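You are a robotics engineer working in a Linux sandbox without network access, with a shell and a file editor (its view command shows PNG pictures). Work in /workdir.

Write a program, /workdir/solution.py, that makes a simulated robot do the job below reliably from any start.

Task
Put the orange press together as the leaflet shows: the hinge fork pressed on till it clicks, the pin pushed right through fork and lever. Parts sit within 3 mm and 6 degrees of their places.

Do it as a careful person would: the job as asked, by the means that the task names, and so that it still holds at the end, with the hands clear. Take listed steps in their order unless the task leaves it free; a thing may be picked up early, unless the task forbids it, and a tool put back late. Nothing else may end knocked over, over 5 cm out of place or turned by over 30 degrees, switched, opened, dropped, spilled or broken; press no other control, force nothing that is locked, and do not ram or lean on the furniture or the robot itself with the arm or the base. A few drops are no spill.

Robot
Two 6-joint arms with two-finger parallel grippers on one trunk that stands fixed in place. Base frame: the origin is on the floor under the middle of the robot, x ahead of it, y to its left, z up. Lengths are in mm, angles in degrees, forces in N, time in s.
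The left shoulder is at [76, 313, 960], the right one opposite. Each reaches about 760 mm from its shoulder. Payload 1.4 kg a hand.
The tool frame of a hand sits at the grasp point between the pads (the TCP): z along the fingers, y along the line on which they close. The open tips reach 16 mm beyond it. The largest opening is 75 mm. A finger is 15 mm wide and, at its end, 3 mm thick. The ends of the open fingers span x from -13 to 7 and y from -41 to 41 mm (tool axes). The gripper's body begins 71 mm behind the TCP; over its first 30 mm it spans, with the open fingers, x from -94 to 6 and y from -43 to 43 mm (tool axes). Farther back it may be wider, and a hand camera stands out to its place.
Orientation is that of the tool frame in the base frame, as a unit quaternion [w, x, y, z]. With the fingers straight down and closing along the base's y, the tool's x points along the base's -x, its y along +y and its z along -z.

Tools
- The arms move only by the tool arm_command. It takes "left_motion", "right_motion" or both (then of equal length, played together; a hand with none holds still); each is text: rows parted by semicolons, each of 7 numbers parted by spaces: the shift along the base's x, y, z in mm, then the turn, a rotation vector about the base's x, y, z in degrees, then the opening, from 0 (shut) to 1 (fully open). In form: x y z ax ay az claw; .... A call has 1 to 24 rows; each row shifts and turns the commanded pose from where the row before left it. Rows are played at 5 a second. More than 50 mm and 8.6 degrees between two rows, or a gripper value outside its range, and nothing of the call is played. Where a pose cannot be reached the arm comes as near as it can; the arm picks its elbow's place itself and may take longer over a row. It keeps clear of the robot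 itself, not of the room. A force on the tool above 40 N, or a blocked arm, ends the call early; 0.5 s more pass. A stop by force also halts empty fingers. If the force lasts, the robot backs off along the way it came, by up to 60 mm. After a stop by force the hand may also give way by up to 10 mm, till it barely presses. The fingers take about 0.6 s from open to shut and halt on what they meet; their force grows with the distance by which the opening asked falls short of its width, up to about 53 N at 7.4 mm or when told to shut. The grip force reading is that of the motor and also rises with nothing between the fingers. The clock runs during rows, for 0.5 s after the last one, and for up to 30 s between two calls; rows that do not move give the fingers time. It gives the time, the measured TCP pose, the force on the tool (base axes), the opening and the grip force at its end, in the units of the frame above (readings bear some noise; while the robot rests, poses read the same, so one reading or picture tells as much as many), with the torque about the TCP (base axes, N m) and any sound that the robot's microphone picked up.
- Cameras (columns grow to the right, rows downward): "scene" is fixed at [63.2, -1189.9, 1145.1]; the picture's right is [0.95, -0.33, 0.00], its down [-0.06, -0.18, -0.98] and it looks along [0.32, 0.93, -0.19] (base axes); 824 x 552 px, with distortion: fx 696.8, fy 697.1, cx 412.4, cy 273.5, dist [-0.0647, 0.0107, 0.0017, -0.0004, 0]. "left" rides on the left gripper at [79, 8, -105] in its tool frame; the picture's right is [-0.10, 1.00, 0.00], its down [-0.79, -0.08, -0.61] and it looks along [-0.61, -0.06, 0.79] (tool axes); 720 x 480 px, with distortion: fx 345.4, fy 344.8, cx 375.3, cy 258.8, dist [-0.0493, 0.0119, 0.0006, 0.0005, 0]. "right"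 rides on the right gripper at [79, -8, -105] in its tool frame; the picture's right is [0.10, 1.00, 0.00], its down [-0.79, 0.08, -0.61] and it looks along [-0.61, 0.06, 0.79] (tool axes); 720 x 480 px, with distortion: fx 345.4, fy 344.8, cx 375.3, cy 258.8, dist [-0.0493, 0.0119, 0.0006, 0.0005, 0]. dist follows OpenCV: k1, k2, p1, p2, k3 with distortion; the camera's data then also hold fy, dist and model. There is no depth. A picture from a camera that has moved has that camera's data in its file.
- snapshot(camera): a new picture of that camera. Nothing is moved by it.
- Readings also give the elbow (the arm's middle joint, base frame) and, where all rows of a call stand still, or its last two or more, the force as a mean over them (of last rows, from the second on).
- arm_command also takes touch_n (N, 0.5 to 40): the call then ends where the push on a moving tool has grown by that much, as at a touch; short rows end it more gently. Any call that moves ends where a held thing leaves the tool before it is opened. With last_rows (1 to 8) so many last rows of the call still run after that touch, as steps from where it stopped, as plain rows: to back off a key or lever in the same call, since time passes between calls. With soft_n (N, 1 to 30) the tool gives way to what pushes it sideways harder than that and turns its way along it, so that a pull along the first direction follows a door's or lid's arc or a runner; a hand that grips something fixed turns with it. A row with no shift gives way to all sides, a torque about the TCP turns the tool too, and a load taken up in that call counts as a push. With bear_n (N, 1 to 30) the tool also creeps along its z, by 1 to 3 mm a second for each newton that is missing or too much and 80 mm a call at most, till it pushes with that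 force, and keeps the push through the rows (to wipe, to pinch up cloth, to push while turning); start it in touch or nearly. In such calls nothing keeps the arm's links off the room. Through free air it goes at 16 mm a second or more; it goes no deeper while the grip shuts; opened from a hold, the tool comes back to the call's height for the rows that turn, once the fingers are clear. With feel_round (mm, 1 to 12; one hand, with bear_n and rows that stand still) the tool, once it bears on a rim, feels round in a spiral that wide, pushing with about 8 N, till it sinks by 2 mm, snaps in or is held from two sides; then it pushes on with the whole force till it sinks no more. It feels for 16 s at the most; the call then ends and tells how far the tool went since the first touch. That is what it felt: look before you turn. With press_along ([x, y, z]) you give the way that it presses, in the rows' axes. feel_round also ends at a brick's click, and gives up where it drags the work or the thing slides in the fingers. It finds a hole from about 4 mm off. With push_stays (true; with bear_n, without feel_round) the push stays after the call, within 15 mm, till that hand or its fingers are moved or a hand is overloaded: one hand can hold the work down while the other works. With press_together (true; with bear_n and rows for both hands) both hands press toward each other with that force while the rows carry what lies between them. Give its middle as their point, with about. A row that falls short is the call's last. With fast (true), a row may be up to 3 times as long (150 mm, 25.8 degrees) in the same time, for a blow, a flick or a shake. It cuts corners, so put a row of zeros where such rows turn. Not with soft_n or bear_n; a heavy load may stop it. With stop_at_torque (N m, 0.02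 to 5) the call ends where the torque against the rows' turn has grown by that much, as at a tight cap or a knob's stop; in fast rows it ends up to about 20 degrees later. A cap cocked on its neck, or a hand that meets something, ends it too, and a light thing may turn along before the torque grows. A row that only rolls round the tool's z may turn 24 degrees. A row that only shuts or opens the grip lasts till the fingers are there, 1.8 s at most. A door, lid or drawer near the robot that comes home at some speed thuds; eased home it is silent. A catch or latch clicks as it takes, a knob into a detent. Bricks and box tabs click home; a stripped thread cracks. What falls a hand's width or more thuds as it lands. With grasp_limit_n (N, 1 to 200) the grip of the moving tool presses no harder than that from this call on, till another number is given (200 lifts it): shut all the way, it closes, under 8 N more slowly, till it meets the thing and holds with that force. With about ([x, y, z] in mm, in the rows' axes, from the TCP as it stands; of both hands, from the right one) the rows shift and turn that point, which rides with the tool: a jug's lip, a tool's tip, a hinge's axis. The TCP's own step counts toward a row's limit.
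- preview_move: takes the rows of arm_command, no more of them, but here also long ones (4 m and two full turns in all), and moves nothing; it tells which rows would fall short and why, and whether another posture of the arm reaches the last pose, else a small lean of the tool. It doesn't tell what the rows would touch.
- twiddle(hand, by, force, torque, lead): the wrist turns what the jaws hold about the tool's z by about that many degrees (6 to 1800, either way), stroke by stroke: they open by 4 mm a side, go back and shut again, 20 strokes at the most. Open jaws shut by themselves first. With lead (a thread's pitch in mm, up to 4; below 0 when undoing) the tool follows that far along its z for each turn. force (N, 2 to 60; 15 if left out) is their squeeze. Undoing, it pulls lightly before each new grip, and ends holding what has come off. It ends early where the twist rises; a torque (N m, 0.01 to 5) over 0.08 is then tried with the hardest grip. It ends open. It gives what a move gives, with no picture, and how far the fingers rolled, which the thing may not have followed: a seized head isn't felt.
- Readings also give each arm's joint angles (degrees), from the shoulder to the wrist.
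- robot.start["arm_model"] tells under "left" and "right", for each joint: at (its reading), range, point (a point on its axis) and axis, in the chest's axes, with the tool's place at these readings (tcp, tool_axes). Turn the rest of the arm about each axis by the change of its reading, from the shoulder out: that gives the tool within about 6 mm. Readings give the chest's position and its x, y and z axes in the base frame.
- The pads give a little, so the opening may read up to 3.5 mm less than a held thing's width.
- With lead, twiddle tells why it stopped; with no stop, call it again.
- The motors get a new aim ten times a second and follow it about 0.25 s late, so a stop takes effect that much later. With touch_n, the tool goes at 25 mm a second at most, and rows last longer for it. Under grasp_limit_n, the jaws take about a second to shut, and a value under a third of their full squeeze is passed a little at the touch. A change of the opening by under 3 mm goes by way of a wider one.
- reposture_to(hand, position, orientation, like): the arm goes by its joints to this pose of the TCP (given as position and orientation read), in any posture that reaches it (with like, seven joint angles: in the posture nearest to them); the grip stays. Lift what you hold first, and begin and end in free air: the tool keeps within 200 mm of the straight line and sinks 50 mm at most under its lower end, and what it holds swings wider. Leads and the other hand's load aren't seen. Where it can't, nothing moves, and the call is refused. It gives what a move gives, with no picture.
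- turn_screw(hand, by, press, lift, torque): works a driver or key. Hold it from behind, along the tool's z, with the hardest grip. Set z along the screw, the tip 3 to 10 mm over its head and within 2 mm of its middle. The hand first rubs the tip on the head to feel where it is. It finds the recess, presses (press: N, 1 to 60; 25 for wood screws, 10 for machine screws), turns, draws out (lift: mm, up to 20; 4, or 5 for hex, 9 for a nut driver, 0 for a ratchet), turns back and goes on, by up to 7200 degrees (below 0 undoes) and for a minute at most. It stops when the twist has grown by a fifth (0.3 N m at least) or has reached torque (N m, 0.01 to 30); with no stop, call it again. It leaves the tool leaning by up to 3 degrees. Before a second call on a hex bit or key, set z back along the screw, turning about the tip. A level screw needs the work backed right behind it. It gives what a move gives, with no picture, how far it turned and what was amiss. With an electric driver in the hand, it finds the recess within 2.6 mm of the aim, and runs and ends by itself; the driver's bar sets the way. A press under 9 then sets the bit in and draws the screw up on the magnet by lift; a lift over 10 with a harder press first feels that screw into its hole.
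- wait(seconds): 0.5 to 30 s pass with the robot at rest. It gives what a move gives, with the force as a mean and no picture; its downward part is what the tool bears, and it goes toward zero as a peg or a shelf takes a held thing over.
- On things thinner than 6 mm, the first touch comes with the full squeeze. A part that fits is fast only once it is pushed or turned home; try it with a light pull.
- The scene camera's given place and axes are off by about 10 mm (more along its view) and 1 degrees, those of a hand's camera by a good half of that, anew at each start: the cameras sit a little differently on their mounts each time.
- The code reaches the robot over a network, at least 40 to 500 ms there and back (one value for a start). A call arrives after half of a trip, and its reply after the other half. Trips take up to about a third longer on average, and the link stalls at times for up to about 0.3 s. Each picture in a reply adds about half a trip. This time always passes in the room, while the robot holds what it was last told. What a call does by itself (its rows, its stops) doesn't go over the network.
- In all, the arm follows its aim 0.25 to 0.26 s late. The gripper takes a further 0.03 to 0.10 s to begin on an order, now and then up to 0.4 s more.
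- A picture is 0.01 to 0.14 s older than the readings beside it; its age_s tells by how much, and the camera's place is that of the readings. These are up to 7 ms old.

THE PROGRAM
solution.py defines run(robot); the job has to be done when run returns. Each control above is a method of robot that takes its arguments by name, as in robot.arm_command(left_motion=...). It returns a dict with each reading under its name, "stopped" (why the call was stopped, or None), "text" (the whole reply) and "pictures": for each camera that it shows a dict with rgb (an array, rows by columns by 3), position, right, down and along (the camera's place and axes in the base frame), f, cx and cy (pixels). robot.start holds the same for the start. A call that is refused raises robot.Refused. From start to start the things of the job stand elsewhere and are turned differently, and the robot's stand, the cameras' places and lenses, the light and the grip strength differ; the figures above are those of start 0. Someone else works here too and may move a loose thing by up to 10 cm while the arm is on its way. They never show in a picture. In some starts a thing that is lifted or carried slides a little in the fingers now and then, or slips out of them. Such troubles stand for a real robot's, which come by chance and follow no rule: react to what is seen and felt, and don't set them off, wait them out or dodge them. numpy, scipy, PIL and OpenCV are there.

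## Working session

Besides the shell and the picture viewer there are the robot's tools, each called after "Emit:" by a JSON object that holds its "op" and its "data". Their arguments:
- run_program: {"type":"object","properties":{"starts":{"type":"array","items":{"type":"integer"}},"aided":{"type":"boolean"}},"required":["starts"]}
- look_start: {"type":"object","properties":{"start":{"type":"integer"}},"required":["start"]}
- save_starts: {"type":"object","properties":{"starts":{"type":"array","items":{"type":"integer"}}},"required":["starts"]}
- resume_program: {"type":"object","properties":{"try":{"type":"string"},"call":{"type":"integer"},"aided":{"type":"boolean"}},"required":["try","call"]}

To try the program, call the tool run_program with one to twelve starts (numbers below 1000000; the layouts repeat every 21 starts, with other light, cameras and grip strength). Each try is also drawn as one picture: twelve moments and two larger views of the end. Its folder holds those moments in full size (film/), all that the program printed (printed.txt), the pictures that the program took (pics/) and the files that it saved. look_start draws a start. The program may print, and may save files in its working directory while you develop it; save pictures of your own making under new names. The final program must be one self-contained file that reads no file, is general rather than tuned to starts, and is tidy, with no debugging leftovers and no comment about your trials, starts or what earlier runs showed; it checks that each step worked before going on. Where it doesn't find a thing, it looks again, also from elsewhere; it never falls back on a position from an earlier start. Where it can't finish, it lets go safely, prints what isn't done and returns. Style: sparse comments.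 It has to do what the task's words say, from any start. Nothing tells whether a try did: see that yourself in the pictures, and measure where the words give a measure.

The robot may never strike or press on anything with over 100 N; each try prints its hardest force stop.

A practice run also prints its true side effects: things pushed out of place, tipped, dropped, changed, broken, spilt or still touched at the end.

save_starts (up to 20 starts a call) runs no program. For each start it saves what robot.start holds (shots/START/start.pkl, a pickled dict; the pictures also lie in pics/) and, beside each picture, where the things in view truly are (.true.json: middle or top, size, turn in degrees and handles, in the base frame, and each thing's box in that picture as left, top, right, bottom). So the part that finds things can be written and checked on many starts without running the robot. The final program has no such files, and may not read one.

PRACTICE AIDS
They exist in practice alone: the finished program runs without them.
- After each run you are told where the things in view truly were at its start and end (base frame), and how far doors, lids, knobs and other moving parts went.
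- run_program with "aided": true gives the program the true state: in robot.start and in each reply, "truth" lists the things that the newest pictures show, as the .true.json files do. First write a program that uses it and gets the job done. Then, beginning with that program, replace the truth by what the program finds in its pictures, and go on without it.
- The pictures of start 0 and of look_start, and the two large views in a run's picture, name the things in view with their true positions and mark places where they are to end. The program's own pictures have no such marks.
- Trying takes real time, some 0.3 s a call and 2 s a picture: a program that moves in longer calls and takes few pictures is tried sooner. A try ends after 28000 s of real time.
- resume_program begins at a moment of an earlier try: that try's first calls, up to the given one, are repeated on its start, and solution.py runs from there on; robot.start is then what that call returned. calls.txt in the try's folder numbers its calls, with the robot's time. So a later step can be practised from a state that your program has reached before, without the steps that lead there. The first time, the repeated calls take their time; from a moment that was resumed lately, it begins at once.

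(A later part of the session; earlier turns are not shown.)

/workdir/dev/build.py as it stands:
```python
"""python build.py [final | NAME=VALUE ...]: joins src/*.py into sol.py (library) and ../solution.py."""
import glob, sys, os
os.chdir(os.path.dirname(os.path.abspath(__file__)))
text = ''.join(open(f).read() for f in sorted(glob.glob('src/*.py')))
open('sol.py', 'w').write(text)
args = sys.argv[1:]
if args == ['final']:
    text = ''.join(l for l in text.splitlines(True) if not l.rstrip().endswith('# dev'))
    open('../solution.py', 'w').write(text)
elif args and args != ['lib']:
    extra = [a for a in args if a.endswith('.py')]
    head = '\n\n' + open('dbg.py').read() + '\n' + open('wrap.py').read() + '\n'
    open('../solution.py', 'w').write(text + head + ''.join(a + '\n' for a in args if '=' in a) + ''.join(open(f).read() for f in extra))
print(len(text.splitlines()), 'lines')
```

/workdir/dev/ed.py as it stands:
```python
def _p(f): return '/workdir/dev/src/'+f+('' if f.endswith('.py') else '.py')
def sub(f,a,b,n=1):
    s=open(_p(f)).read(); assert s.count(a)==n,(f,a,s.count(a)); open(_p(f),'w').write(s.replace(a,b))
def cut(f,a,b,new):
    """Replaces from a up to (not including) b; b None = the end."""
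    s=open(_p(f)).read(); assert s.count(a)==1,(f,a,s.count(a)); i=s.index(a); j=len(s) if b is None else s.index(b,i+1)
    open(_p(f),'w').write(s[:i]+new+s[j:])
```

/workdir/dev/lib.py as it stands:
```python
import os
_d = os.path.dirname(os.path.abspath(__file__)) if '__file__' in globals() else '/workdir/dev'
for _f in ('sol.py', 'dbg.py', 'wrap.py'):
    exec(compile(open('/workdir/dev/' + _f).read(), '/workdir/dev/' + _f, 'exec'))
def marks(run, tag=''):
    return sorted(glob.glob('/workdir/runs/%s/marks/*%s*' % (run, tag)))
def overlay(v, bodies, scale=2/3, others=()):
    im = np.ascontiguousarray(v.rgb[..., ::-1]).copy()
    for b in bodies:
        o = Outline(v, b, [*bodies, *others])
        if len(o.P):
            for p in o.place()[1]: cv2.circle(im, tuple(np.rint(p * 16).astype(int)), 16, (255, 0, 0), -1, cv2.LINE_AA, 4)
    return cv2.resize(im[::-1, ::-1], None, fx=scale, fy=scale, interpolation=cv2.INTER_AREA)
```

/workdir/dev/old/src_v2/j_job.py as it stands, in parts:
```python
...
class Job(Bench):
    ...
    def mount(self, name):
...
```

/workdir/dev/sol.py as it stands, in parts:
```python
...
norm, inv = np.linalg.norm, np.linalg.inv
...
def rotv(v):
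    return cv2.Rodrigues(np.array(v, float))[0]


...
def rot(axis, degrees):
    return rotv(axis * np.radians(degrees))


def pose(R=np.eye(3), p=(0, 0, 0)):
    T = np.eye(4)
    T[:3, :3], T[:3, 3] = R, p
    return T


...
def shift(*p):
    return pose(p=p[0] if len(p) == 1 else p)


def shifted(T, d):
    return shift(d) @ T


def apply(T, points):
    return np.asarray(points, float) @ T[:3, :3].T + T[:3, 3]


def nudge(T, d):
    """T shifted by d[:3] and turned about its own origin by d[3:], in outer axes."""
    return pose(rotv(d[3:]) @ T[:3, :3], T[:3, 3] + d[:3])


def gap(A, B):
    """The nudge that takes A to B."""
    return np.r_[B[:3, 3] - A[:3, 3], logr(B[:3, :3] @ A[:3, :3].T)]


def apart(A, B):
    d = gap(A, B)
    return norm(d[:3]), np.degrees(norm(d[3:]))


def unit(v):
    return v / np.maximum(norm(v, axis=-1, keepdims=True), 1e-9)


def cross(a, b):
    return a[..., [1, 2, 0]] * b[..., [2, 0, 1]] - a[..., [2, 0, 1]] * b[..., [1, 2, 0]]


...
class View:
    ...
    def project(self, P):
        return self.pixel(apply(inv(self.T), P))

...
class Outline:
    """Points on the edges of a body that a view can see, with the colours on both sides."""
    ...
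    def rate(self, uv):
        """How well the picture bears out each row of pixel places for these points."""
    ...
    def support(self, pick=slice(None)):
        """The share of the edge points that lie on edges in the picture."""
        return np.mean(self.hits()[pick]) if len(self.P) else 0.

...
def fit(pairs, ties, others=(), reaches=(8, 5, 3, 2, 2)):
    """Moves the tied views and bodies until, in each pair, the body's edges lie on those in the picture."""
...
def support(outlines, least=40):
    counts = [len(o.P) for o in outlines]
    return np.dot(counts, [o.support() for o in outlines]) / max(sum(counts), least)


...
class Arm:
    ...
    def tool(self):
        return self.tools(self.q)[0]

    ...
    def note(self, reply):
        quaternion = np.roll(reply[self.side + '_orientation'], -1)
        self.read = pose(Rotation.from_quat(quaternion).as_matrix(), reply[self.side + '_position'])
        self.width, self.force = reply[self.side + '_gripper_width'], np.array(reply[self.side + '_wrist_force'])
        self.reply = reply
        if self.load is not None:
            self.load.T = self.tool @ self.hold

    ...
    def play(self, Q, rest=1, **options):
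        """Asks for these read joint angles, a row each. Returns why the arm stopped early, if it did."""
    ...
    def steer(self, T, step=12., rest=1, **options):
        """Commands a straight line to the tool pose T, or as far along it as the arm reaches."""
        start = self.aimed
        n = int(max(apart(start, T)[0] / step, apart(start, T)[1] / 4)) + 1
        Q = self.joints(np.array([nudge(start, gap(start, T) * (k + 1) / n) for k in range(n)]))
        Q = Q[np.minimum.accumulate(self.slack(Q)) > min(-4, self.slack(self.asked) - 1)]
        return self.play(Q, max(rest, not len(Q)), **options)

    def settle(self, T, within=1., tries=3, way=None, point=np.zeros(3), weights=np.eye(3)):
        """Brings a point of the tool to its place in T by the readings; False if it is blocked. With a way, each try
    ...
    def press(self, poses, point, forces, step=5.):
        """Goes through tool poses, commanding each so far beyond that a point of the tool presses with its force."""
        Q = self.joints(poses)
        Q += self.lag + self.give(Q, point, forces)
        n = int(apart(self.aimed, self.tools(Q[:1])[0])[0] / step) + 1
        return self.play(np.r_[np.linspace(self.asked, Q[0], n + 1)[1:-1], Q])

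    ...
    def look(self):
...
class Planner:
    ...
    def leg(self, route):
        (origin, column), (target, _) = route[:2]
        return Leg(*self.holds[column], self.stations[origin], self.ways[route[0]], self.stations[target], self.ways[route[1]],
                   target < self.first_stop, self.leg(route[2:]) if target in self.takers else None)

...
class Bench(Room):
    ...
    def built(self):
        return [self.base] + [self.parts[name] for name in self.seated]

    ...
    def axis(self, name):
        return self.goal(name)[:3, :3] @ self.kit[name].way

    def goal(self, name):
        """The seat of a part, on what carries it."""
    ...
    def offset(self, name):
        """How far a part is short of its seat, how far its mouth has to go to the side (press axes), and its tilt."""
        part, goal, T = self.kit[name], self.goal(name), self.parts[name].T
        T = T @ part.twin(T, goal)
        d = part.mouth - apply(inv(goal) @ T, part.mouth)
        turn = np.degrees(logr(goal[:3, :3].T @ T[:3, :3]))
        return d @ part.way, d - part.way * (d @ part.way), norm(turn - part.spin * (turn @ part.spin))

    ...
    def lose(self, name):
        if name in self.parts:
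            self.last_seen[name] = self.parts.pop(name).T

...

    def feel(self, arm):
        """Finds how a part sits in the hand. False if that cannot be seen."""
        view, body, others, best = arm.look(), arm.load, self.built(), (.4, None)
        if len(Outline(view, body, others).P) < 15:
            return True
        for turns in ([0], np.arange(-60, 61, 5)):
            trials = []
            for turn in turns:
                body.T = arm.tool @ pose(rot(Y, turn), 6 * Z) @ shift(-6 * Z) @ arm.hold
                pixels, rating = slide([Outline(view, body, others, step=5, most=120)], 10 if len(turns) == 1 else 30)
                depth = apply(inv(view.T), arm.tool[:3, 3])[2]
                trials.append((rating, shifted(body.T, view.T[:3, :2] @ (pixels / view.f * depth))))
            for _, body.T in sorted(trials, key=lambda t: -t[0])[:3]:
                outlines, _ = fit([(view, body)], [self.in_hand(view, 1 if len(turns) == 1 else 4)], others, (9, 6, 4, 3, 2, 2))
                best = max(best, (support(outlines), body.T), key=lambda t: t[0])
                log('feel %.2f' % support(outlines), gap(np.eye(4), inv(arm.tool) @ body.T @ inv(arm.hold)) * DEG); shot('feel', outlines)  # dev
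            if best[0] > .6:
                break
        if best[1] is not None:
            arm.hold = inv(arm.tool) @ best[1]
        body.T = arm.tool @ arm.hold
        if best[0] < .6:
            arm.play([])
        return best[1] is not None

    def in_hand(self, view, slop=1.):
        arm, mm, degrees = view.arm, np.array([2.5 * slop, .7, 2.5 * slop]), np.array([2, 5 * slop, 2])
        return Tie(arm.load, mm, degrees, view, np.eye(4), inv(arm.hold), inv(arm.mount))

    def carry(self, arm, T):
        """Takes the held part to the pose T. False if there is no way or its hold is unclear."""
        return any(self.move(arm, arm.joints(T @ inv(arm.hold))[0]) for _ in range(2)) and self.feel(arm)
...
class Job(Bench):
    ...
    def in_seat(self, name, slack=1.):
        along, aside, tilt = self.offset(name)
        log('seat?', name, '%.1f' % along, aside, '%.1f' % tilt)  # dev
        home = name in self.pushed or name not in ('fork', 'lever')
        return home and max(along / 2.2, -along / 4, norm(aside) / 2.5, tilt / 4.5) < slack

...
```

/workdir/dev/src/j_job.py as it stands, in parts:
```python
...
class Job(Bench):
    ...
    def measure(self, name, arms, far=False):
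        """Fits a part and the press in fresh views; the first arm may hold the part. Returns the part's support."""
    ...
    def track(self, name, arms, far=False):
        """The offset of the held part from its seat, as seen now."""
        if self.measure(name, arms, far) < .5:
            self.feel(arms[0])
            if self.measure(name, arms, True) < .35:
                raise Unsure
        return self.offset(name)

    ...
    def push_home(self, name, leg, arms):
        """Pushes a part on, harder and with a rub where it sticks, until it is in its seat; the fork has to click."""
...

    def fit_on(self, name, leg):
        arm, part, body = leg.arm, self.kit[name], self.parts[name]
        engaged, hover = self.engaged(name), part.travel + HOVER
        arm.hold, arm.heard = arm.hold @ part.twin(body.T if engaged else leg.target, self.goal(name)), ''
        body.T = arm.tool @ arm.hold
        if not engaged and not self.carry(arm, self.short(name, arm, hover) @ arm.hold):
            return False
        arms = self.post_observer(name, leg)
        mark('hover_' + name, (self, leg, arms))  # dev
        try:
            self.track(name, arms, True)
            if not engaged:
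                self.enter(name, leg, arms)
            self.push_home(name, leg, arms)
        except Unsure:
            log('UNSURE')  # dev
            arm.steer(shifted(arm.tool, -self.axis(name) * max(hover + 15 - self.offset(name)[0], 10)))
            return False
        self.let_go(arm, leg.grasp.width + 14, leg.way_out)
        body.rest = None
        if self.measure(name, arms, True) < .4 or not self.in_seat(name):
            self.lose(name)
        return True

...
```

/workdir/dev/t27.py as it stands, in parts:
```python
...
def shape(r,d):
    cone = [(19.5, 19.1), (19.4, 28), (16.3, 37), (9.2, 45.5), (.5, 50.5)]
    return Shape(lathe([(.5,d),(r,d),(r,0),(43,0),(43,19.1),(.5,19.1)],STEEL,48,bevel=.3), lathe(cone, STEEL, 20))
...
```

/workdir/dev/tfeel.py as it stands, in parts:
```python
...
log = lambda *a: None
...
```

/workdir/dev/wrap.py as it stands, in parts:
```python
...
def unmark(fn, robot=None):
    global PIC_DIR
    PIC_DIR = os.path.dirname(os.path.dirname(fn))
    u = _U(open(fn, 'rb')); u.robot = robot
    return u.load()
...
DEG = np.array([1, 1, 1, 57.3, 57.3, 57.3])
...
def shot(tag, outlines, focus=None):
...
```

```bash
cd /workdir/dev; cat > p16.py <<'E'
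from ed import *
cut('i_parts', "    def feel(self, arm):", "    def in_hand(", '''    def feel(self, arm):
        """Finds how a part sits in the hand, where it may have slid and turned between the pads. False if unclear."""
        view, body, others, best = arm.look(), arm.load, self.built(), (.4, None)
        if len(Outline(view, body, others).P) < 15:
            return True
        sight = unit((apply(arm.hold, body.shape.middle) - arm.mount[:3, 3]) * [1, 0, 1])
        for turns, reach, slop, doubt in (([0], 3, 1, 0), (np.arange(-60, 61, 5), 27, 4, .04)):
            slips = np.array([a * sight + b * cross(sight, Y) for a in np.arange(-reach, reach + 1, 3)
                              for b in np.arange(-reach, reach + .1, .75)]) @ arm.tool[:3, :3].T
            trials = []
            for turn in turns:
                body.T = arm.tool @ pose(rot(Y, turn), 6 * Z) @ shift(-6 * Z) @ arm.hold
                outline = Outline(view, body, others, step=5, most=90)
                rating = outline.rate(view.project(apply(body.T, outline.P) + slips[:, None])) / max(len(outline.P), 30)
                rating *= 1 - norm(slips, axis=1) / 200 - abs(turn) / 600
                trials.append((rating.max(), shifted(body.T, slips[rating.argmax()])))
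            for _, body.T in sorted(trials, key=lambda t: -t[0])[:5]:
                outlines, _ = fit([(view, body)], [self.in_hand(view, slop)], others, (9, 6, 4, 3, 2, 2))
                best = max(best, (support(outlines) - doubt, body.T), key=lambda t: t[0])
                log('feel %.2f' % support(outlines), gap(np.eye(4), inv(arm.tool) @ body.T @ inv(arm.hold)) * DEG); shot('feel', outlines)  # dev
            if best[0] > .72:
                break
        if best[1] is not None:
            if apart(arm.hold, inv(arm.tool) @ best[1])[0] > 4: log('SLID %.2f' % best[0], gap(arm.hold, inv(arm.tool) @ best[1]) * DEG)  # dev
            arm.hold = inv(arm.tool) @ best[1]
        body.T = arm.tool @ arm.hold
        if best[0] < .6:
            arm.play([])
        return best[1] is not None

''')
sub('j_job', "if self.measure(name, arms, far) < .5:", "if self.measure(name, arms, far) < .6:")
sub('j_job', "    def fit_on(self, name, leg):", '''    def swing(self):
        """How far the middle of the lever is off the press's centre line."""
        lever = self.parts['lever']
        return apply(inv(self.base.T) @ lever.T, lever.shape.middle)[1]

    def straighten(self, arms):
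        """Turns the held lever, within the play of the hinge, until it lies along the press."""
        arm, middle = arms[0], arms[0].load.shape.middle
        for _ in range(3):
            log('swing %.1f' % self.swing(), self.offset('lever'))  # dev
            if abs(self.swing()) < 1:
                return
            T = arm.load.T @ pose(rotv(-self.swing() / middle[0] * Z)) @ inv(arm.hold)
            arm.settle(T, .5, 4, point=apply(arm.hold, middle), weights=self.base.T[:3, 1:2].T)
            self.track('lever', arms)

    def fit_on(self, name, leg):''')
sub('j_job', "            self.push_home(name, leg, arms)\n", "            self.push_home(name, leg, arms)\n            if name == 'lever' and name in self.pushed:\n                self.straighten(arms)\n")
E
python p16.py; grep -n "def in_seat" -A6 src/j_job.py; grep -n "def fit_on" -A28 src/j_job.py
```

```text
203:    def in_seat(self, name, slack=1.):
204-        along, aside, tilt = self.offset(name)
205-        log('seat?', name, '%.1f' % along, aside, '%.1f' % tilt)  # dev
206-        home = name in self.pushed or name not in ('fork', 'lever')
207-        return home and max(along / 2.2, -along / 4, norm(aside) / 2.5, tilt / 4.5) < slack
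208-
209-    def advance(self, name):
177:    def fit_on(self, name, leg):
178-        arm, part, body = leg.arm, self.kit[name], self.parts[name]
179-        engaged, hover = self.engaged(name), part.travel + HOVER
180-        arm.hold, arm.heard = arm.hold @ part.twin(body.T if engaged else leg.target, self.goal(name)), ''
181-        body.T = arm.tool @ arm.hold
182-        if not engaged and not self.carry(arm, self.short(name, arm, hover) @ arm.hold):
183-            return False
184-        arms = self.post_observer(name, leg)
185-        mark('hover_' + name, (self, leg, arms))  # dev
186-        try:
187-            self.track(name, arms, True)
188-            if not engaged:
189-                self.enter(name, leg, arms)
190-            self.push_home(name, leg, arms)
191-            if name == 'lever' and name in self.pushed:
192-                self.straighten(arms)
193-        except Unsure:
194-            log('UNSURE')  # dev
195-            arm.steer(shifted(arm.tool, -self.axis(name) * max(hover + 15 - self.offset(name)[0], 10)))
196-            return False
197-        self.let_go(arm, leg.grasp.width + 14, leg.way_out)
198-        body.rest = None
199-        if self.measure(name, arms, True) < .4 or not self.in_seat(name):
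200-            self.lose(name)
201-        return True
202-
203-    def in_seat(self, name, slack=1.):
204-        along, aside, tilt = self.offset(name)
205-        log('seat?', name, '%.1f' % along, aside, '%.1f' % tilt)  # dev
```

```bash
cd /workdir/dev; cat > p17.py <<'E'
from ed import *
sub('j_job', '''            arm.steer(shifted(arm.tool, -self.axis(name) * max(hover + 15 - self.offset(name)[0], 10)))
            return False
''', '''            if name != 'lever' or 'pin' not in self.seated:
                arm.steer(shifted(arm.tool, -self.axis(name) * max(hover + 15 - self.offset(name)[0], 10)))
                return False
''')
sub('j_job', '''not self.in_seat(name):
            self.lose(name)
        return True
''', '''not self.in_seat(name):
            self.failures.append((arm, name, leg.grasp.entry))
            self.lose(name)
        return True
''')
sub('j_job', '''        return home and max(along / 2.2, -along / 4, norm(aside) / 2.5, tilt / 4.5) < slack
''', '''        swing = abs(self.swing()) if name == 'lever' else 0
        if name == 'lever': log('swing? %.1f' % self.swing())  # dev
        return home and max(along / 2.2, -along / 4, norm(aside) / 2.5, tilt / 4.5, swing / 2) < slack
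''')
E
python p17.py; cat res.py; cat > x8.py <<'E'


# Drill: the lever is left askew until the pin is in, so that it has to be straightened afterwards.
_swing = Job.swing
def _skewed(self):
    return _swing(self) + (0 if 'pin' in self.seated else SKEW * (-1) ** int(abs(self.base.T[0, 3]) // 50))
SKEW = 3.2
Job.swing = _skewed
E
ls ../runs/030_start74/marks | tail -8; ls ../runs/030_start80/marks | grep fork
```

```text
"""python res.py RUN:TAG[:k] ... [x.py]: builds a dev solution that resumes at these marks."""
import sys,glob,subprocess
M=[]
for a in sys.argv[1:]:
    if ':' in a:
        r,t,*k=a.split(':'); M.append(sorted(glob.glob('/workdir/runs/%s/marks/*%s*'%(r,t)))[int(k[0]) if k else 0]); print(r,M[-1].split('_c')[-1][:-4])
subprocess.run(['python','/workdir/dev/build.py','RESUME=%r'%M]+[a for a in sys.argv[1:] if a.endswith('.py')])
017_plan_lever_c290.pkl
018_plan_lever_c295.pkl
019_hover_lever_c312.pkl
020_plan_lever_c330.pkl
021_plan_pin_c334.pkl
022_hover_pin_c351.pkl
023_plan_pin_c375.pkl
024_end_c379.pkl
013_plan_fork_c220.pkl
014_plan_fork_c225.pkl
015_hover_fork_c242.pkl
016_plan_fork_c435.pkl
```

```bash
cd /workdir/dev; python res.py 030_start74:plan_pin:1 030_start80:plan_fork:1 030_start90:plan_pin:-1
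```

```text
2273 lines
030_start74 375
030_start80 225
030_start90 412
```

Emit:
{"op": "resume_program", "data": {"try": "runs/030_start74", "call": 375}}

```text
start 74: the program ran to its end; ended at 752 s after 54 calls; force stops 0; side effects: none; picture: runs/031_start74/film.png
truly, at the start (base frame, mm): column sleeve middle [502.0, -140.0, 777.0], turned -65.0 degrees; ring bracket middle [654.0, -225.0, 757.0], turned -141.0 degrees; juice funnel middle [617.0, 313.0, 771.0], turned -93.0 degrees; cone strainer middle [472.0, -5.0, 765.0], turned 12.0 degrees; press lever middle [507.0, 187.0, 774.0], turned -166.0 degrees; hinge pin middle [433.0, -123.0, 749.0], turned -98.0 degrees; hinge fork middle [515.0, -284.0, 768.0], turned 70.0 degrees; clay griddle middle [490.0, -480.0, 755.0], turned -70.0 degrees; orange press base middle [615.0, 2.0, 812.0], turned -90.0 degrees; brazier base middle [541.0, -685.0, 799.0], turned -90.0 degrees
truly, at the end (base frame, mm): column sleeve middle [615.0, -61.0, 793.0], turned -90.0 degrees; ring bracket middle [615.0, -4.0, 846.0], turned -90.0 degrees; juice funnel middle [614.0, 20.0, 835.0], turned -54.0 degrees; cone strainer middle [614.0, 21.0, 866.0], turned -31.0 degrees; press lever middle [614.0, 32.0, 894.0], turned -90.0 degrees; hinge pin middle [607.0, -60.0, 907.0], turned -90.0 degrees; hinge fork middle [615.0, -63.0, 894.0], turned -89.0 degrees; clay griddle middle [490.0, -480.0, 755.0], turned -70.0 degrees; brazier base middle [541.0, -685.0, 799.0], turned -90.0 degrees; pot frame middle [675.0, -460.0, 750.0], turned -90.0 degrees
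resume /workdir/runs/030_start74/marks/023_plan_pin_c375.pkl 1.234426083085948
done
cpu 15 missing []
```

Emit:
{"op": "resume_program", "data": {"try": "runs/030_start80", "call": 225}}

```text
start 80: the program ran to its end; ended at 815 s after 153 calls; force stops 0; side effects: none; picture: runs/032_start80/film.png
truly, at the start (base frame, mm): column sleeve middle [308.0, 155.0, 777.0], turned 171.0 degrees; ring bracket middle [474.0, -183.0, 757.0], turned -109.0 degrees; juice funnel middle [514.0, 343.0, 771.0], turned 8.0 degrees; cone strainer middle [281.0, 349.0, 765.0], turned 107.0 degrees; press lever middle [477.0, 215.0, 774.0], turned 177.0 degrees; hinge pin middle [303.0, 18.0, 749.0], turned 24.0 degrees; hinge fork middle [323.0, -265.0, 768.0], turned 32.0 degrees; orange press base middle [465.0, 52.0, 812.0], turned -90.0 degrees; orange press leaflet middle [710.0, 55.0, 873.0], turned -90.0 degrees; clay griddle middle [340.0, -430.0, 755.0], turned -70.0 degrees
truly, at the end (base frame, mm): column sleeve middle [465.0, -10.0, 793.0], turned 90.0 degrees; ring bracket middle [465.0, 46.0, 846.0], turned -90.0 degrees; juice funnel middle [464.0, 70.0, 835.0], turned 127.0 degrees; cone strainer middle [464.0, 71.0, 866.0], turned 95.0 degrees; press lever middle [466.0, 81.0, 895.0], turned -90.0 degrees; hinge pin middle [457.0, -11.0, 907.0], turned -89.0 degrees; hinge fork middle [465.0, -13.0, 894.0], turned -90.0 degrees; clay griddle middle [340.0, -430.0, 755.0], turned -70.0 degrees; brazier base middle [391.0, -635.0, 799.0], turned -90.0 degrees; pot frame middle [525.0, -410.0, 750.0], turned -90.0 degrees
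resume /workdir/runs/030_start80/marks/014_plan_fork_c225.pkl 0.5898979485565505
done
cpu 25 missing []
```

Emit:
{"op": "resume_program", "data": {"try": "runs/030_start90", "call": 412}}

```text
start 90: the program ran to its end; ended at 851 s after 41 calls; force stops 0; side effects: none; picture: runs/033_start90/film.png
truly, at the start (base frame, mm): column sleeve middle [488.0, -87.0, 777.0], turned -110.0 degrees; ring bracket middle [591.0, -251.0, 757.0], turned -76.0 degrees; juice funnel middle [645.0, 308.0, 771.0], turned 102.0 degrees; cone strainer middle [465.0, 308.0, 765.0], turned -115.0 degrees; press lever middle [511.0, 174.0, 774.0], turned -166.0 degrees; hinge pin middle [458.0, 39.0, 749.0], turned 109.0 degrees; hinge fork middle [405.0, -201.0, 768.0], turned -81.0 degrees; clay griddle middle [490.0, -480.0, 755.0], turned -70.0 degrees; banana leaf tamale middle [290.0, 766.0, 760.0], turned 2.0 degrees; corn husk tamale middle [360.0, 766.0, 760.0], turned 1.0 degrees; banana leaf tamale middle [428.0, 766.0, 760.0], turned 2.0 degrees; brazier base middle [541.0, -685.0, 799.0], turned -90.0 degrees; corn husk tamale middle [500.0, 766.0, 760.0], turned -1.0 degrees; tamale tray middle [395.0, 830.0, 746.0], turned 0.0 degrees
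truly, at the end (base frame, mm): column sleeve middle [615.0, -60.0, 793.0], turned -90.0 degrees; ring bracket middle [615.0, -4.0, 846.0], turned -90.0 degrees; juice funnel middle [614.0, 20.0, 835.0], turned 149.0 degrees; cone strainer middle [613.0, 22.0, 866.0], turned -174.0 degrees; press lever middle [614.0, 31.0, 894.0], turned -90.0 degrees; hinge pin middle [606.0, -60.0, 907.0], turned -91.0 degrees; hinge fork middle [615.0, -63.0, 894.0], turned -90.0 degrees; clay griddle middle [490.0, -480.0, 755.0], turned -70.0 degrees; corn husk tamale middle [360.0, 766.0, 760.0], turned 1.0 degrees; brazier base middle [541.0, -685.0, 799.0], turned -90.0 degrees; banana leaf tamale middle [428.0, 766.0, 760.0], turned 2.0 degrees; pot frame middle [675.0, -460.0, 750.0], turned -90.0 degrees
resume /workdir/runs/030_start90/marks/022_plan_pin_c412.pkl 1.3198942132221843
done
cpu 11 missing []
```

```bash
cd /workdir/runs; for r in 031_start74 033_start90; do grep -E "swing|leg|home|UNSURE|SLID" $r/log.txt | cut -c1-130; echo; done; grep -E "swing|leg|entered|UNSURE|SLID" 032_start80/log.txt | cut -c1-130; awk '/leg lever/{p=1} /leg pin/{p=0} p' 030_start75/log.txt | grep -E "leg|poised|touch|entered|rub" | cut -c1-110 | head -48
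```

```text
[379 660s] swing? -3.6
[383 668s] swing? -4.1
[383 668s] leg lever left hops 1 cost 3.1 grasp [-144.    -3.3   62.1] [0.  0.9 0.5] [ 0.5  0.4 -0.8] 0.8 0.8 None
[408 710s] home 0 0.0 -0.7 [1.  0.3 0. ] 1.1 [-1.6  2.3 -2.5] 
[411 713s] home 1 0.0 -1.0 [0.9 0.  0. ] 0.8 [-0.2  2.1 -1.4] 
[414 719s] home 2 2.0 -0.9 [ 0.8 -0.3  0. ] 0.6 [-2.   3.5 -3.1] 
[414 719s] swing 0.0 (-0.9161461856402511, array([ 0.8, -0.3,  0. ]), 0.562133929905765)
[419 727s] swing? -0.9
[423 735s] swing? -0.8
[427 742s] swing? -0.6

[416 777s] swing? -2.6
[420 786s] swing? -2.7
[420 786s] leg lever left hops 1 cost 3.2 grasp [-140.4   -4.9   61.2] [0.  0.7 0.7] [-0.   0.7 -0.7] 0.8 0.8 None
[438 820s] home 0 0.0 -1.0 [0.4 0.7 0. ] 0.9 [-1.1  1.8 -1.4] 
[438 820s] swing -1.1 (-0.9621544458201186, array([0.4, 0.7, 0. ]), 0.85192241965095)
[442 825s] swing -0.7 (-0.8244254843234984, array([0.5, 1. , 0. ]), 1.1053113235616685)
[447 832s] swing? -1.2
[447 832s] swing? -1.2
[451 841s] swing? -1.1

[225 0s] leg fork right hops 1 cost 2.7 grasp [ 2.3  0.  32.4] [0. 1. 0.] [-0.3  0.  -0.9] 0.0 0.0 None
[237 517s] SLID 0.78 [-7.9  0.6 21.5 -0.8  0.2 -0.7]
[258 562s] entered 0 -7.5 [-0.   1.2  0. ] 0.4 [0.4 0.4 0.2]
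[272 590s] swing? 8.7
[272 590s] leg lever left hops 1 cost 2.5 grasp [-61.7   0.   61. ] [ 0. -1.  0.] [ 0.1  0.  -1. ] 0.0 0.0 None
[308 670s] entered 2.2 -12.6 [10.5 -0.7  0. ] 2.2 [-1.7  1.2 -4.1]
[318 687s] swing 0.5 (-0.11107030593580092, array([-0.9, -0.7,  0. ]), 1.1715660072546743)
[323 696s] swing? 0.4
[323 696s] swing? 0.4
[327 708s] swing? 0.3
[327 708s] leg pin right hops 1 cost 2.4 grasp [  0.  -17.5   9. ] [-1.  0.  0.] [ 0.   0.5 -0.9] 0.0 0.8 None
[361 777s] entered 0 -12.7 [-0.4  0.  -0.6] 1.9 [-0.1 -0.9 -1.7]
[376 804s] swing? 0.2
[332 574s] leg lever left hops 1 cost 3.7 grasp [-142.3   -1.8   63.1] [-0.  -1.  -0.3] [-0.   0.3 -1. ] 0.0 0
[336 588s] leg lever left hops 1 cost 5.6 grasp [-140.5   -3.5   62.4] [-0.  -0.9 -0.5] [-0.3  0.5 -0.8] 0.8 0
[374 648s] poised 2.8 -0.3 [0.5 3.6 0. ] 1.0
[390 673s] poised 2.4 0.8 [1.9 2.1 0. ] 0.6
[406 698s] poised 3.5 0.1 [2.4 3.4 0. ] 1.1
[407 700s] touch -2.4 [1.4 3.4 0. ] [-0.1 -0.6 -1.9]
[408 702s] rub 0 -3.9 [0.5 5.1 0. ] [-3.8  1.6 -4. ]
[410 702s] entered 0 -1.5 [1.6 2.4 0. ] 1.0 [-3.8  1.6 -4. ]
[427 729s] poised 3.5 1.6 [ 0.8 -4.1  0. ] 4.5
[429 729s] poised 5.0 0.3 [ 1.1 -4.1  0. ] 4.7
[431 729s] poised 5.0 -0.5 [ 0.9 -4.1  0. ] 4.9
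[432 733s] touch -1.9 [ 0.2 -4.6  0. ] [ 0.9  0.  -1.8]
[433 735s] rub 0 -3.7 [ 1.  -3.4  0. ] [ 0.6 -1.1  0.6]
[434 739s] rub 0.8 -16.7 [6.6 0.7 0. ] [-1.3  0.8 -1.4]
[439 739s] entered 0.8 -2.3 [4.  5.8 0. ] 9.2 [-1.3  0.8 -1.4]
[456 768s] poised 1.2 -1.6 [1.8 3.9 0. ] 1.8
[472 793s] poised 2.7 -0.7 [2.4 4.2 0. ] 1.9
[488 818s] poised 2.5 -0.3 [2.3 4.  0. ] 1.0
[489 821s] touch -1.8 [0.9 3.  0. ] [-2.5  1.1 -2.7]
[490 822s] rub 0 -3.6 [1.7 5.1 0. ] [-0.1 -0.3 -1.3]
[492 822s] entered 0 -1.6 [1.3 3.1 0. ] 0.8 [-0.1 -0.3 -1.3]
[510 852s] poised 1.9 -0.4 [3.2 3.4 0. ] 1.4
[526 878s] poised 1.6 0.1 [2.9 1.8 0. ] 0.9
[530 882s] poised 0.4 5.0 [2.4 0.1 0. ] 0.6
[531 885s] touch -4.4 [1.9 1.8 0. ] [-0.8 -0.5 -2.6]
[532 887s] rub 0 -20.7 [8.3 5.1 0. ] [ 0.6  0.1 -2.3]
[534 887s] entered 0 -21.6 [9.1 0.9 0. ] 3.2 [ 0.6  0.1 -2.3]
```

```bash
cd /workdir/dev; python build.py lib >/dev/null; cat > tj.py <<'E'
exec(open('/workdir/dev/lib.py').read())
run,lo,hi=sys.argv[1],int(sys.argv[2]),int(sys.argv[3])
f=[m for m in marks(run,'hover_lever') if int(m.split('_c')[-1][:-4])<=lo][-1]; c0=int(f.split('_c')[-1][:-4])
job,leg,arms=unmark(f); arm=arms[0]; part=job.kit['lever']
print(np.degrees(arm.range).T)
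C=pickle.load(open('/workdir/runs/%s/calls.pkl'%run,'rb'))
cmd=arm.command.copy(); G=job.goal('lever'); eye=lambda T: apply(inv(G)@T@arm.hold,part.mouth)-part.mouth
for k in range(c0,hi):
    name,kw,r=C[k]
    if arm.side+'_motion' not in kw: continue
    for row in kw[arm.side+'_motion'].split(';'):
        v=np.array(row.split(),float); cmd=nudge(cmd,np.r_[v[:3],np.radians(v[3:6])])
    arm.note(r); arm.command=cmd
    if k>=lo: print(k+1,'q',np.degrees(arm.q),'ask-q',np.degrees(arm.asked-arm.q),'eye',eye(arm.tool),'aimed',eye(arm.aimed),'F',arm.force)
E
python tj.py 030_start75 357 433 | cut -c1-175 | awk 'NR<36 || NR>48'
```

```text
[[-148.  -88.    2.  -88.    2. -118.]
 [ 173.  118.  175.   88.  178.  118.]]
359 q [ 23.2  33.   70.4  52.3 117.2 113.7] ask-q [ 0.3 -0.7 -0.3  0.1  0.2  0.3] eye [-2.8 -3.3 33.1] aimed [-0.4 -2.5 42.5] F [-2.2  0.5 -4.3]
360 q [ 23.1  33.   69.5  53.  116.9 113.6] ask-q [ 0.2 -0.8  0.7 -0.7  0.1  0.3] eye [-2.  -2.5 39.3] aimed [-0.1 -2.5 44.3] F [ 0.6 -1.2 -1.2]
361 q [ 23.1  32.9  70.5  52.2 117.  113.7] ask-q [ 0.2 -0.8  0.3 -0.5 -0.   0.1] eye [-2.6 -3.4 34.5] aimed [-0.4 -3.1 41.9] F [ 1.  -1.  -2.6]
362 q [ 23.2  32.7  71.   52.  117.  113.7] ask-q [ 0.1 -0.7 -0.1 -0.3 -0.1 -0. ] eye [-2.4 -4.1 33.7] aimed [-0.3 -3.4 42. ] F [ 1.4 -0.2 -2.1]
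363 q [ 23.2  32.6  70.8  52.  117.  113.6] ask-q [ 0.1 -0.6 -0.  -0.2 -0.2  0. ] eye [-2.3 -4.1 35. ] aimed [-0.5 -3.6 42.2] F [ 1.1 -1.4 -2.7]
364 q [ 23.2  32.7  70.5  52.3 117.  113.6] ask-q [ 0.  -0.6  0.2 -0.4 -0.3 -0.1] eye [-2.1 -4.  35.9] aimed [-0.6 -3.7 41.9] F [-1.1 -0.5 -2.5]
365 q [ 23.1  32.7  70.7  52.1 116.5 113.3] ask-q [ 0.1 -0.5  0.1 -0.2  0.1  0.2] eye [-1.7 -4.9 35.9] aimed [-0.9 -4.  41.4] F [ 1.7 -0.5 -3.3]
366 q [ 23.1  32.7  70.8  52.2 116.8 113.7] ask-q [ 0.  -0.5 -0.  -0.3  0.  -0.1] eye [-1.9 -4.7 35.3] aimed [-1.2 -3.9 40.8] F [ 0.4 -0.4 -2.2]
367 q [ 23.1  32.7  70.3  52.5 116.7 113.6] ask-q [ 0.  -0.5  0.4 -0.5  0.1 -0.1] eye [-1.9 -4.2 37.5] aimed [-1.5 -3.8 40.4] F [ 0.5 -0.1 -2.8]
368 q [ 23.1  32.6  70.5  52.5 116.8 113.6] ask-q [-0.  -0.4  0.2 -0.6  0.  -0.2] eye [-2.2 -5.2 36. ] aimed [-1.9 -3.9 39.3] F [ 0.6  0.1 -2.6]
369 q [ 23.1  32.8  70.3  52.5 116.7 113.6] ask-q [-0.  -0.5  0.5 -0.7  0.1 -0.2] eye [-1.8 -4.3 36.5] aimed [-2.  -3.7 38.7] F [-0.6 -0.5 -3. ]
370 q [ 23.1  32.8  70.5  52.4 116.7 113.6] ask-q [ 0.  -0.5  0.4 -0.6  0.2 -0.2] eye [-2.2 -4.5 35. ] aimed [-2.4 -3.8 37.9] F [ 0.4 -0.3 -1.9]
371 q [ 23.   32.8  70.9  52.  116.7 113.5] ask-q [ 0.  -0.5  0.1 -0.3  0.2 -0.2] eye [-2.5 -4.4 33.5] aimed [-2.6 -3.9 37.7] F [-0.2 -1.3 -2.7]
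372 q [ 23.   32.8  70.8  52.  116.7 113.5] ask-q [ 0.  -0.5  0.1 -0.2  0.3 -0.2] eye [-2.4 -4.4 33.5] aimed [-2.7 -3.9 37.9] F [ 0.3 -0.5 -3.1]
375 q [ 23.   32.6  71.2  51.8 116.9 113.6] ask-q [ 0.1 -0.7  0.  -0.1  0.4  0.2] eye [-3.8 -4.  33.3] aimed [-3.9 -2.6 40.1] F [ 0.9 -0.6 -2.3]
376 q [ 23.   32.6  70.7  52.3 117.2 114. ] ask-q [ 0.  -0.8  0.4 -0.6  0.1  0.1] eye [-4.6 -2.7 35.1] aimed [-4.  -1.5 42. ] F [ 0.8 -0.1 -3. ]
377 q [ 22.9  32.4  71.5  51.5 116.8 113.8] ask-q [ 0.1 -0.6 -0.3  0.   0.3  0.3] eye [-4.4 -3.2 34.6] aimed [-3.6 -1.5 42.3] F [ 4.3 -2.1 -0.5]
378 q [ 22.9  32.4  71.3  51.7 116.8 113.8] ask-q [ 0.1 -0.6 -0.2  0.1  0.3  0.3] eye [-4.  -3.  35.1] aimed [-3.5 -1.5 42.5] F [ 0.5  0.3 -2.1]
379 q [ 23.   32.3  71.5  51.6 116.8 113.8] ask-q [ 0.1 -0.4 -0.6  0.3  0.3  0.4] eye [-4.  -3.9 35.1] aimed [-3.6 -1.7 42.3] F [ 0.2  0.6 -2. ]
380 q [ 23.1  32.2  71.4  51.9 117.2 114. ] ask-q [-0.  -0.2 -0.7  0.2 -0.   0.1] eye [-4.2 -3.9 35.6] aimed [-3.6 -1.7 42.1] F [-0.2 -0.1 -2.9]
381 q [ 23.   32.3  71.3  52.  117.  114.1] ask-q [-0.  -0.1 -0.7  0.2 -0.   0. ] eye [-4.4 -3.7 36. ] aimed [-3.7 -1.6 41.7] F [ 1.3 -1.  -3. ]
382 q [ 23.1  32.5  70.5  52.6 116.8 114. ] ask-q [-0.1 -0.3  0.  -0.3  0.2  0. ] eye [-2.6 -3.8 38.2] aimed [-3.6 -1.7 41.2] F [ 0.1 -0.5 -2.2]
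383 q [ 22.9  32.4  71.   52.3 116.8 113.9] ask-q [ 0.  -0.1 -0.3 -0.2  0.2  0.1] eye [-4.5 -4.2 36.1] aimed [-4.2 -1.6 40. ] F [ 0.  -0.6 -2.8]
384 q [ 22.9  32.4  71.4  51.9 116.8 113.9] ask-q [ 0.1 -0.1 -0.7  0.2  0.2  0.1] eye [-4.7 -4.1 34.2] aimed [-4.1 -1.5 39.4] F [ 0.1 -0.2 -2.7]
385 q [ 23.   32.7  70.9  52.5 116.8 114. ] ask-q [-0.1 -0.3 -0.3 -0.4  0.2 -0. ] eye [-3.6 -4.8 34. ] aimed [-3.9 -1.4 39.5] F [ 1.3 -0.3 -1.9]
386 q [ 22.9  32.6  70.8  52.3 116.8 113.9] ask-q [ 0.  -0.2 -0.2 -0.3  0.3  0. ] eye [-4.2 -3.6 35.6] aimed [-4.2 -1.  39.7] F [ 0.6  1.4 -2.3]
387 q [ 22.9  32.6  70.9  52.2 116.8 113.8] ask-q [ 0.1 -0.3 -0.2 -0.2  0.3  0.1] eye [-4.6 -3.3 35.1] aimed [-4.2 -1.1 39.4] F [ 0.  -0.7 -2.8]
388 q [ 22.9  32.7  70.8  52.2 116.9 113.9] ask-q [ 0.  -0.4 -0.  -0.3  0.2  0.1] eye [-4.3 -2.9 35.1] aimed [-4.1 -1.3 39.2] F [ 3.  -1.4 -1.9]
391 q [ 23.   32.5  71.4  51.7 117.  114.1] ask-q [-0.  -0.5 -0.2 -0.1  0.2  0. ] eye [-3.9 -2.9 33.9] aimed [-4.1 -1.3 40.3] F [ 0.3 -0.7 -2.6]
392 q [ 23.   32.6  70.7  52.2 117.1 114.1] ask-q [-0.1 -0.6  0.3 -0.5 -0.2 -0. ] eye [-4.6 -1.8 36.5] aimed [-4.2 -0.7 42.4] F [ 0.  -0.2 -2.5]
393 q [ 22.8  32.6  70.5  52.4 116.6 114.1] ask-q [-0.  -0.7  0.7 -0.9  0.1 -0.1] eye [-3.8 -1.9 38.4] aimed [-4.  -1.1 42.3] F [ 0.8 -1.1 -1.5]
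394 q [ 22.8  32.5  71.1  52.  116.8 114. ] ask-q [-0.  -0.7  0.3 -0.6 -0.1 -0. ] eye [-4.7 -2.7 35.2] aimed [-4.3 -1.6 41.2] F [ 4.3 -2.3 -1.4]
395 q [ 22.9  32.5  71.4  51.8 116.7 114. ] ask-q [-0.1 -0.7  0.  -0.3  0.  -0.1] eye [-4.3 -3.4 34.3] aimed [-4.3 -1.9 41.3] F [ 0.9 -0.6 -3.1]
413 q [ 22.7  32.6  71.5  51.8 116.6 114.4] ask-q [ 0.  -0.6  0.  -0.2  0.1  0.1] eye [-5.5 -2.2 33.2] aimed [-5.2 -1.  39.6] F [-1.5  0.1 -2.5]
414 q [ 22.6  32.4  71.7  51.6 116.3 114.3] ask-q [ 0.1 -0.6 -0.2 -0.   0.2  0.1] eye [-5.2 -2.5 34.2] aimed [-4.6 -1.4 41.1] F [ 0.1 -0.6 -1.9]
415 q [ 22.7  32.3  71.7  51.8 116.4 114.4] ask-q [ 0.  -0.5 -0.3 -0.1  0.  -0.1] eye [-5.1 -3.2 34.2] aimed [-4.4 -1.7 41.5] F [ 1.5 -0.8 -2.7]
416 q [ 22.7  32.3  71.7  51.8 116.3 114.3] ask-q [ 0.1 -0.5 -0.4 -0.1  0.  -0.1] eye [-5.5 -3.1 34.5] aimed [-4.3 -1.9 41.7] F [ 0.9 -0.2 -2.4]
417 q [ 22.7  32.4  71.3  52.  116.4 114. ] ask-q [ 0.  -0.5 -0.1 -0.2 -0.1  0.1] eye [-5.1 -3.6 35.4] aimed [-4.1 -2.2 41.8] F [ 1.  -0.5 -2.6]
418 q [ 22.7  32.4  71.3  52.1 116.4 114. ] ask-q [-0.  -0.5  0.  -0.4 -0.2  0.2] eye [-5.  -3.7 35.8] aimed [-4.  -2.3 41.6] F [ 1.2 -0.1 -2.3]
419 q [ 22.6  32.2  71.8  51.7 116.1 114. ] ask-q [ 0.1 -0.3 -0.4 -0.   0.1  0.2] eye [-4.9 -4.3 34.9] aimed [-3.9 -2.3 41.2] F [ 0.  -0.5 -2.5]
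420 q [ 22.6  32.1  72.1  51.4 116.1 114. ] ask-q [ 0.1 -0.2 -0.8  0.3  0.1  0.3] eye [-5.3 -4.5 34. ] aimed [-3.9 -2.1 41.1] F [ 1.4 -1.8 -1.7]
421 q [ 22.7  32.2  71.2  51.3 116.1 114.2] ask-q [ 0.1 -0.2 -0.1  0.6  0.2  0.1] eye [-2.8 -0.4 40.3] aimed [-3.7 -1.8 41.4] F [ 0.7 -0.5 -1.7]
422 q [ 22.8  32.2  72.2  51.6 116.4 114.3] ask-q [-0.1 -0.2 -1.   0.6 -0.1  0. ] eye [-4.8 -4.9 32.4] aimed [-4.4 -3.  39.5] F [ 2.4 -0.1 -2.4]
423 q [ 22.7  32.3  71.4  52.2 116.3 114.1] ask-q [-0.  -0.2 -0.5  0.1 -0.1  0.2] eye [-5.3 -4.5 35.3] aimed [-4.4 -2.6 40.3] F [ 0.6  0.2 -3.3]
424 q [ 22.7  32.3  71.1  52.5 116.1 114.2] ask-q [-0.  -0.1 -0.1 -0.3  0.1  0.1] eye [-4.1 -4.5 37.8] aimed [-4.3 -2.4 40.1] F [-0.2  0.8 -3.4]
425 q [ 22.7  32.4  70.7  51.6 115.9 114.3] ask-q [-0.  -0.2  0.5  0.4  0.4 -0. ] eye [-1.8  0.5 42.5] aimed [-4.5 -2.1 39. ] F [ 0.6 -0.6 -0.8]
432 q [ 22.7  32.2  71.7  50.4 115.9 114.5] ask-q [-0.   0.1  0.5  0.8  0.3 -0.4] eye [-1.3  2.2 41.2] aimed [-4.8 -3.1 33.7] F [ 0.9  0.  -1.8]
433 q [ 22.6  32.1  72.   50.3 115.9 114.4] ask-q [ 0.   1.   0.7  3.5  1.4 -2. ] eye [-2.   1.  39.4] aimed [-14.1 -19.6  11.1] F [ 0.6 -1.1  0.6]
```

```bash
cd /workdir/dev; ls; wc -l src/*; cat build.py
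```

```text
a_geo.py
adopt.py
b_mesh.py
brief.py
build.py
c_vision.py
crops.py
dbg.py
e1.py
e2.py
e3.py
e4.py
ed.py
expl_head.py
kin.py
lg.py
lib.py
lint.py
old
p1.py
p10.py
p11.py
p12.py
p13.py
p14.py
p15.py
p16.py
p17.py
p2.py
p3.py
p4.py
p5.py
p6.py
p7.py
p8.py
p9.py
partfit.py
partfit2.py
pm.py
refit.py
refit_shapes.py
res.py
sag.py
sh.py
shapefit.py
sol.py
src
st.py
t1.py
t10.py
t11.py
t12.py
t13.py
t14.py
t15.py
t16.py
t17.py
t2.py
t20.py
t21.py
t22.py
t23.py
t24.py
t25.py
t26.py
t27.py
t28.py
t29.py
t3.py
t30.py
t31.py
t32.py
t33.py
t4.py
t5.py
t6.py
t7.py
t8.py
t9.py
tend.py
tf2.py
tfall.py
tfeel.py
tfind.py
tj.py
tlat.py
tlev.py
tplan.py
trest.py
tseq.py
wrap.py
x1.py
x2.py
x3.py
x4.py
x5.py
x6.py
x7.py
x8.py
   100 src/a_geo.py
    95 src/b_mesh.py
   224 src/c_kit.py
   359 src/d_vision.py
   298 src/e_arm.py
   237 src/f_plan.py
   122 src/g_find.py
   164 src/h_room.py
   376 src/i_parts.py
   298 src/j_job.py
  2273 total
"""python build.py [final | NAME=VALUE ...]: joins src/*.py into sol.py (library) and ../solution.py."""
import glob, sys, os
os.chdir(os.path.dirname(os.path.abspath(__file__)))
text = ''.join(open(f).read() for f in sorted(glob.glob('src/*.py')))
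open('sol.py', 'w').write(text)
args = sys.argv[1:]
if args == ['final']:
    text = ''.join(l for l in text.splitlines(True) if not l.rstrip().endswith('# dev'))
    open('../solution.py', 'w').write(text)
elif args and args != ['lib']:
    extra = [a for a in args if a.endswith('.py')]
    head = '\n\n' + open('dbg.py').read() + '\n' + open('wrap.py').read() + '\n'
    open('../solution.py', 'w').write(text + head + ''.join(a + '\n' for a in args if '=' in a) + ''.join(open(f).read() for f in extra))
print(len(text.splitlines()), 'lines')
```

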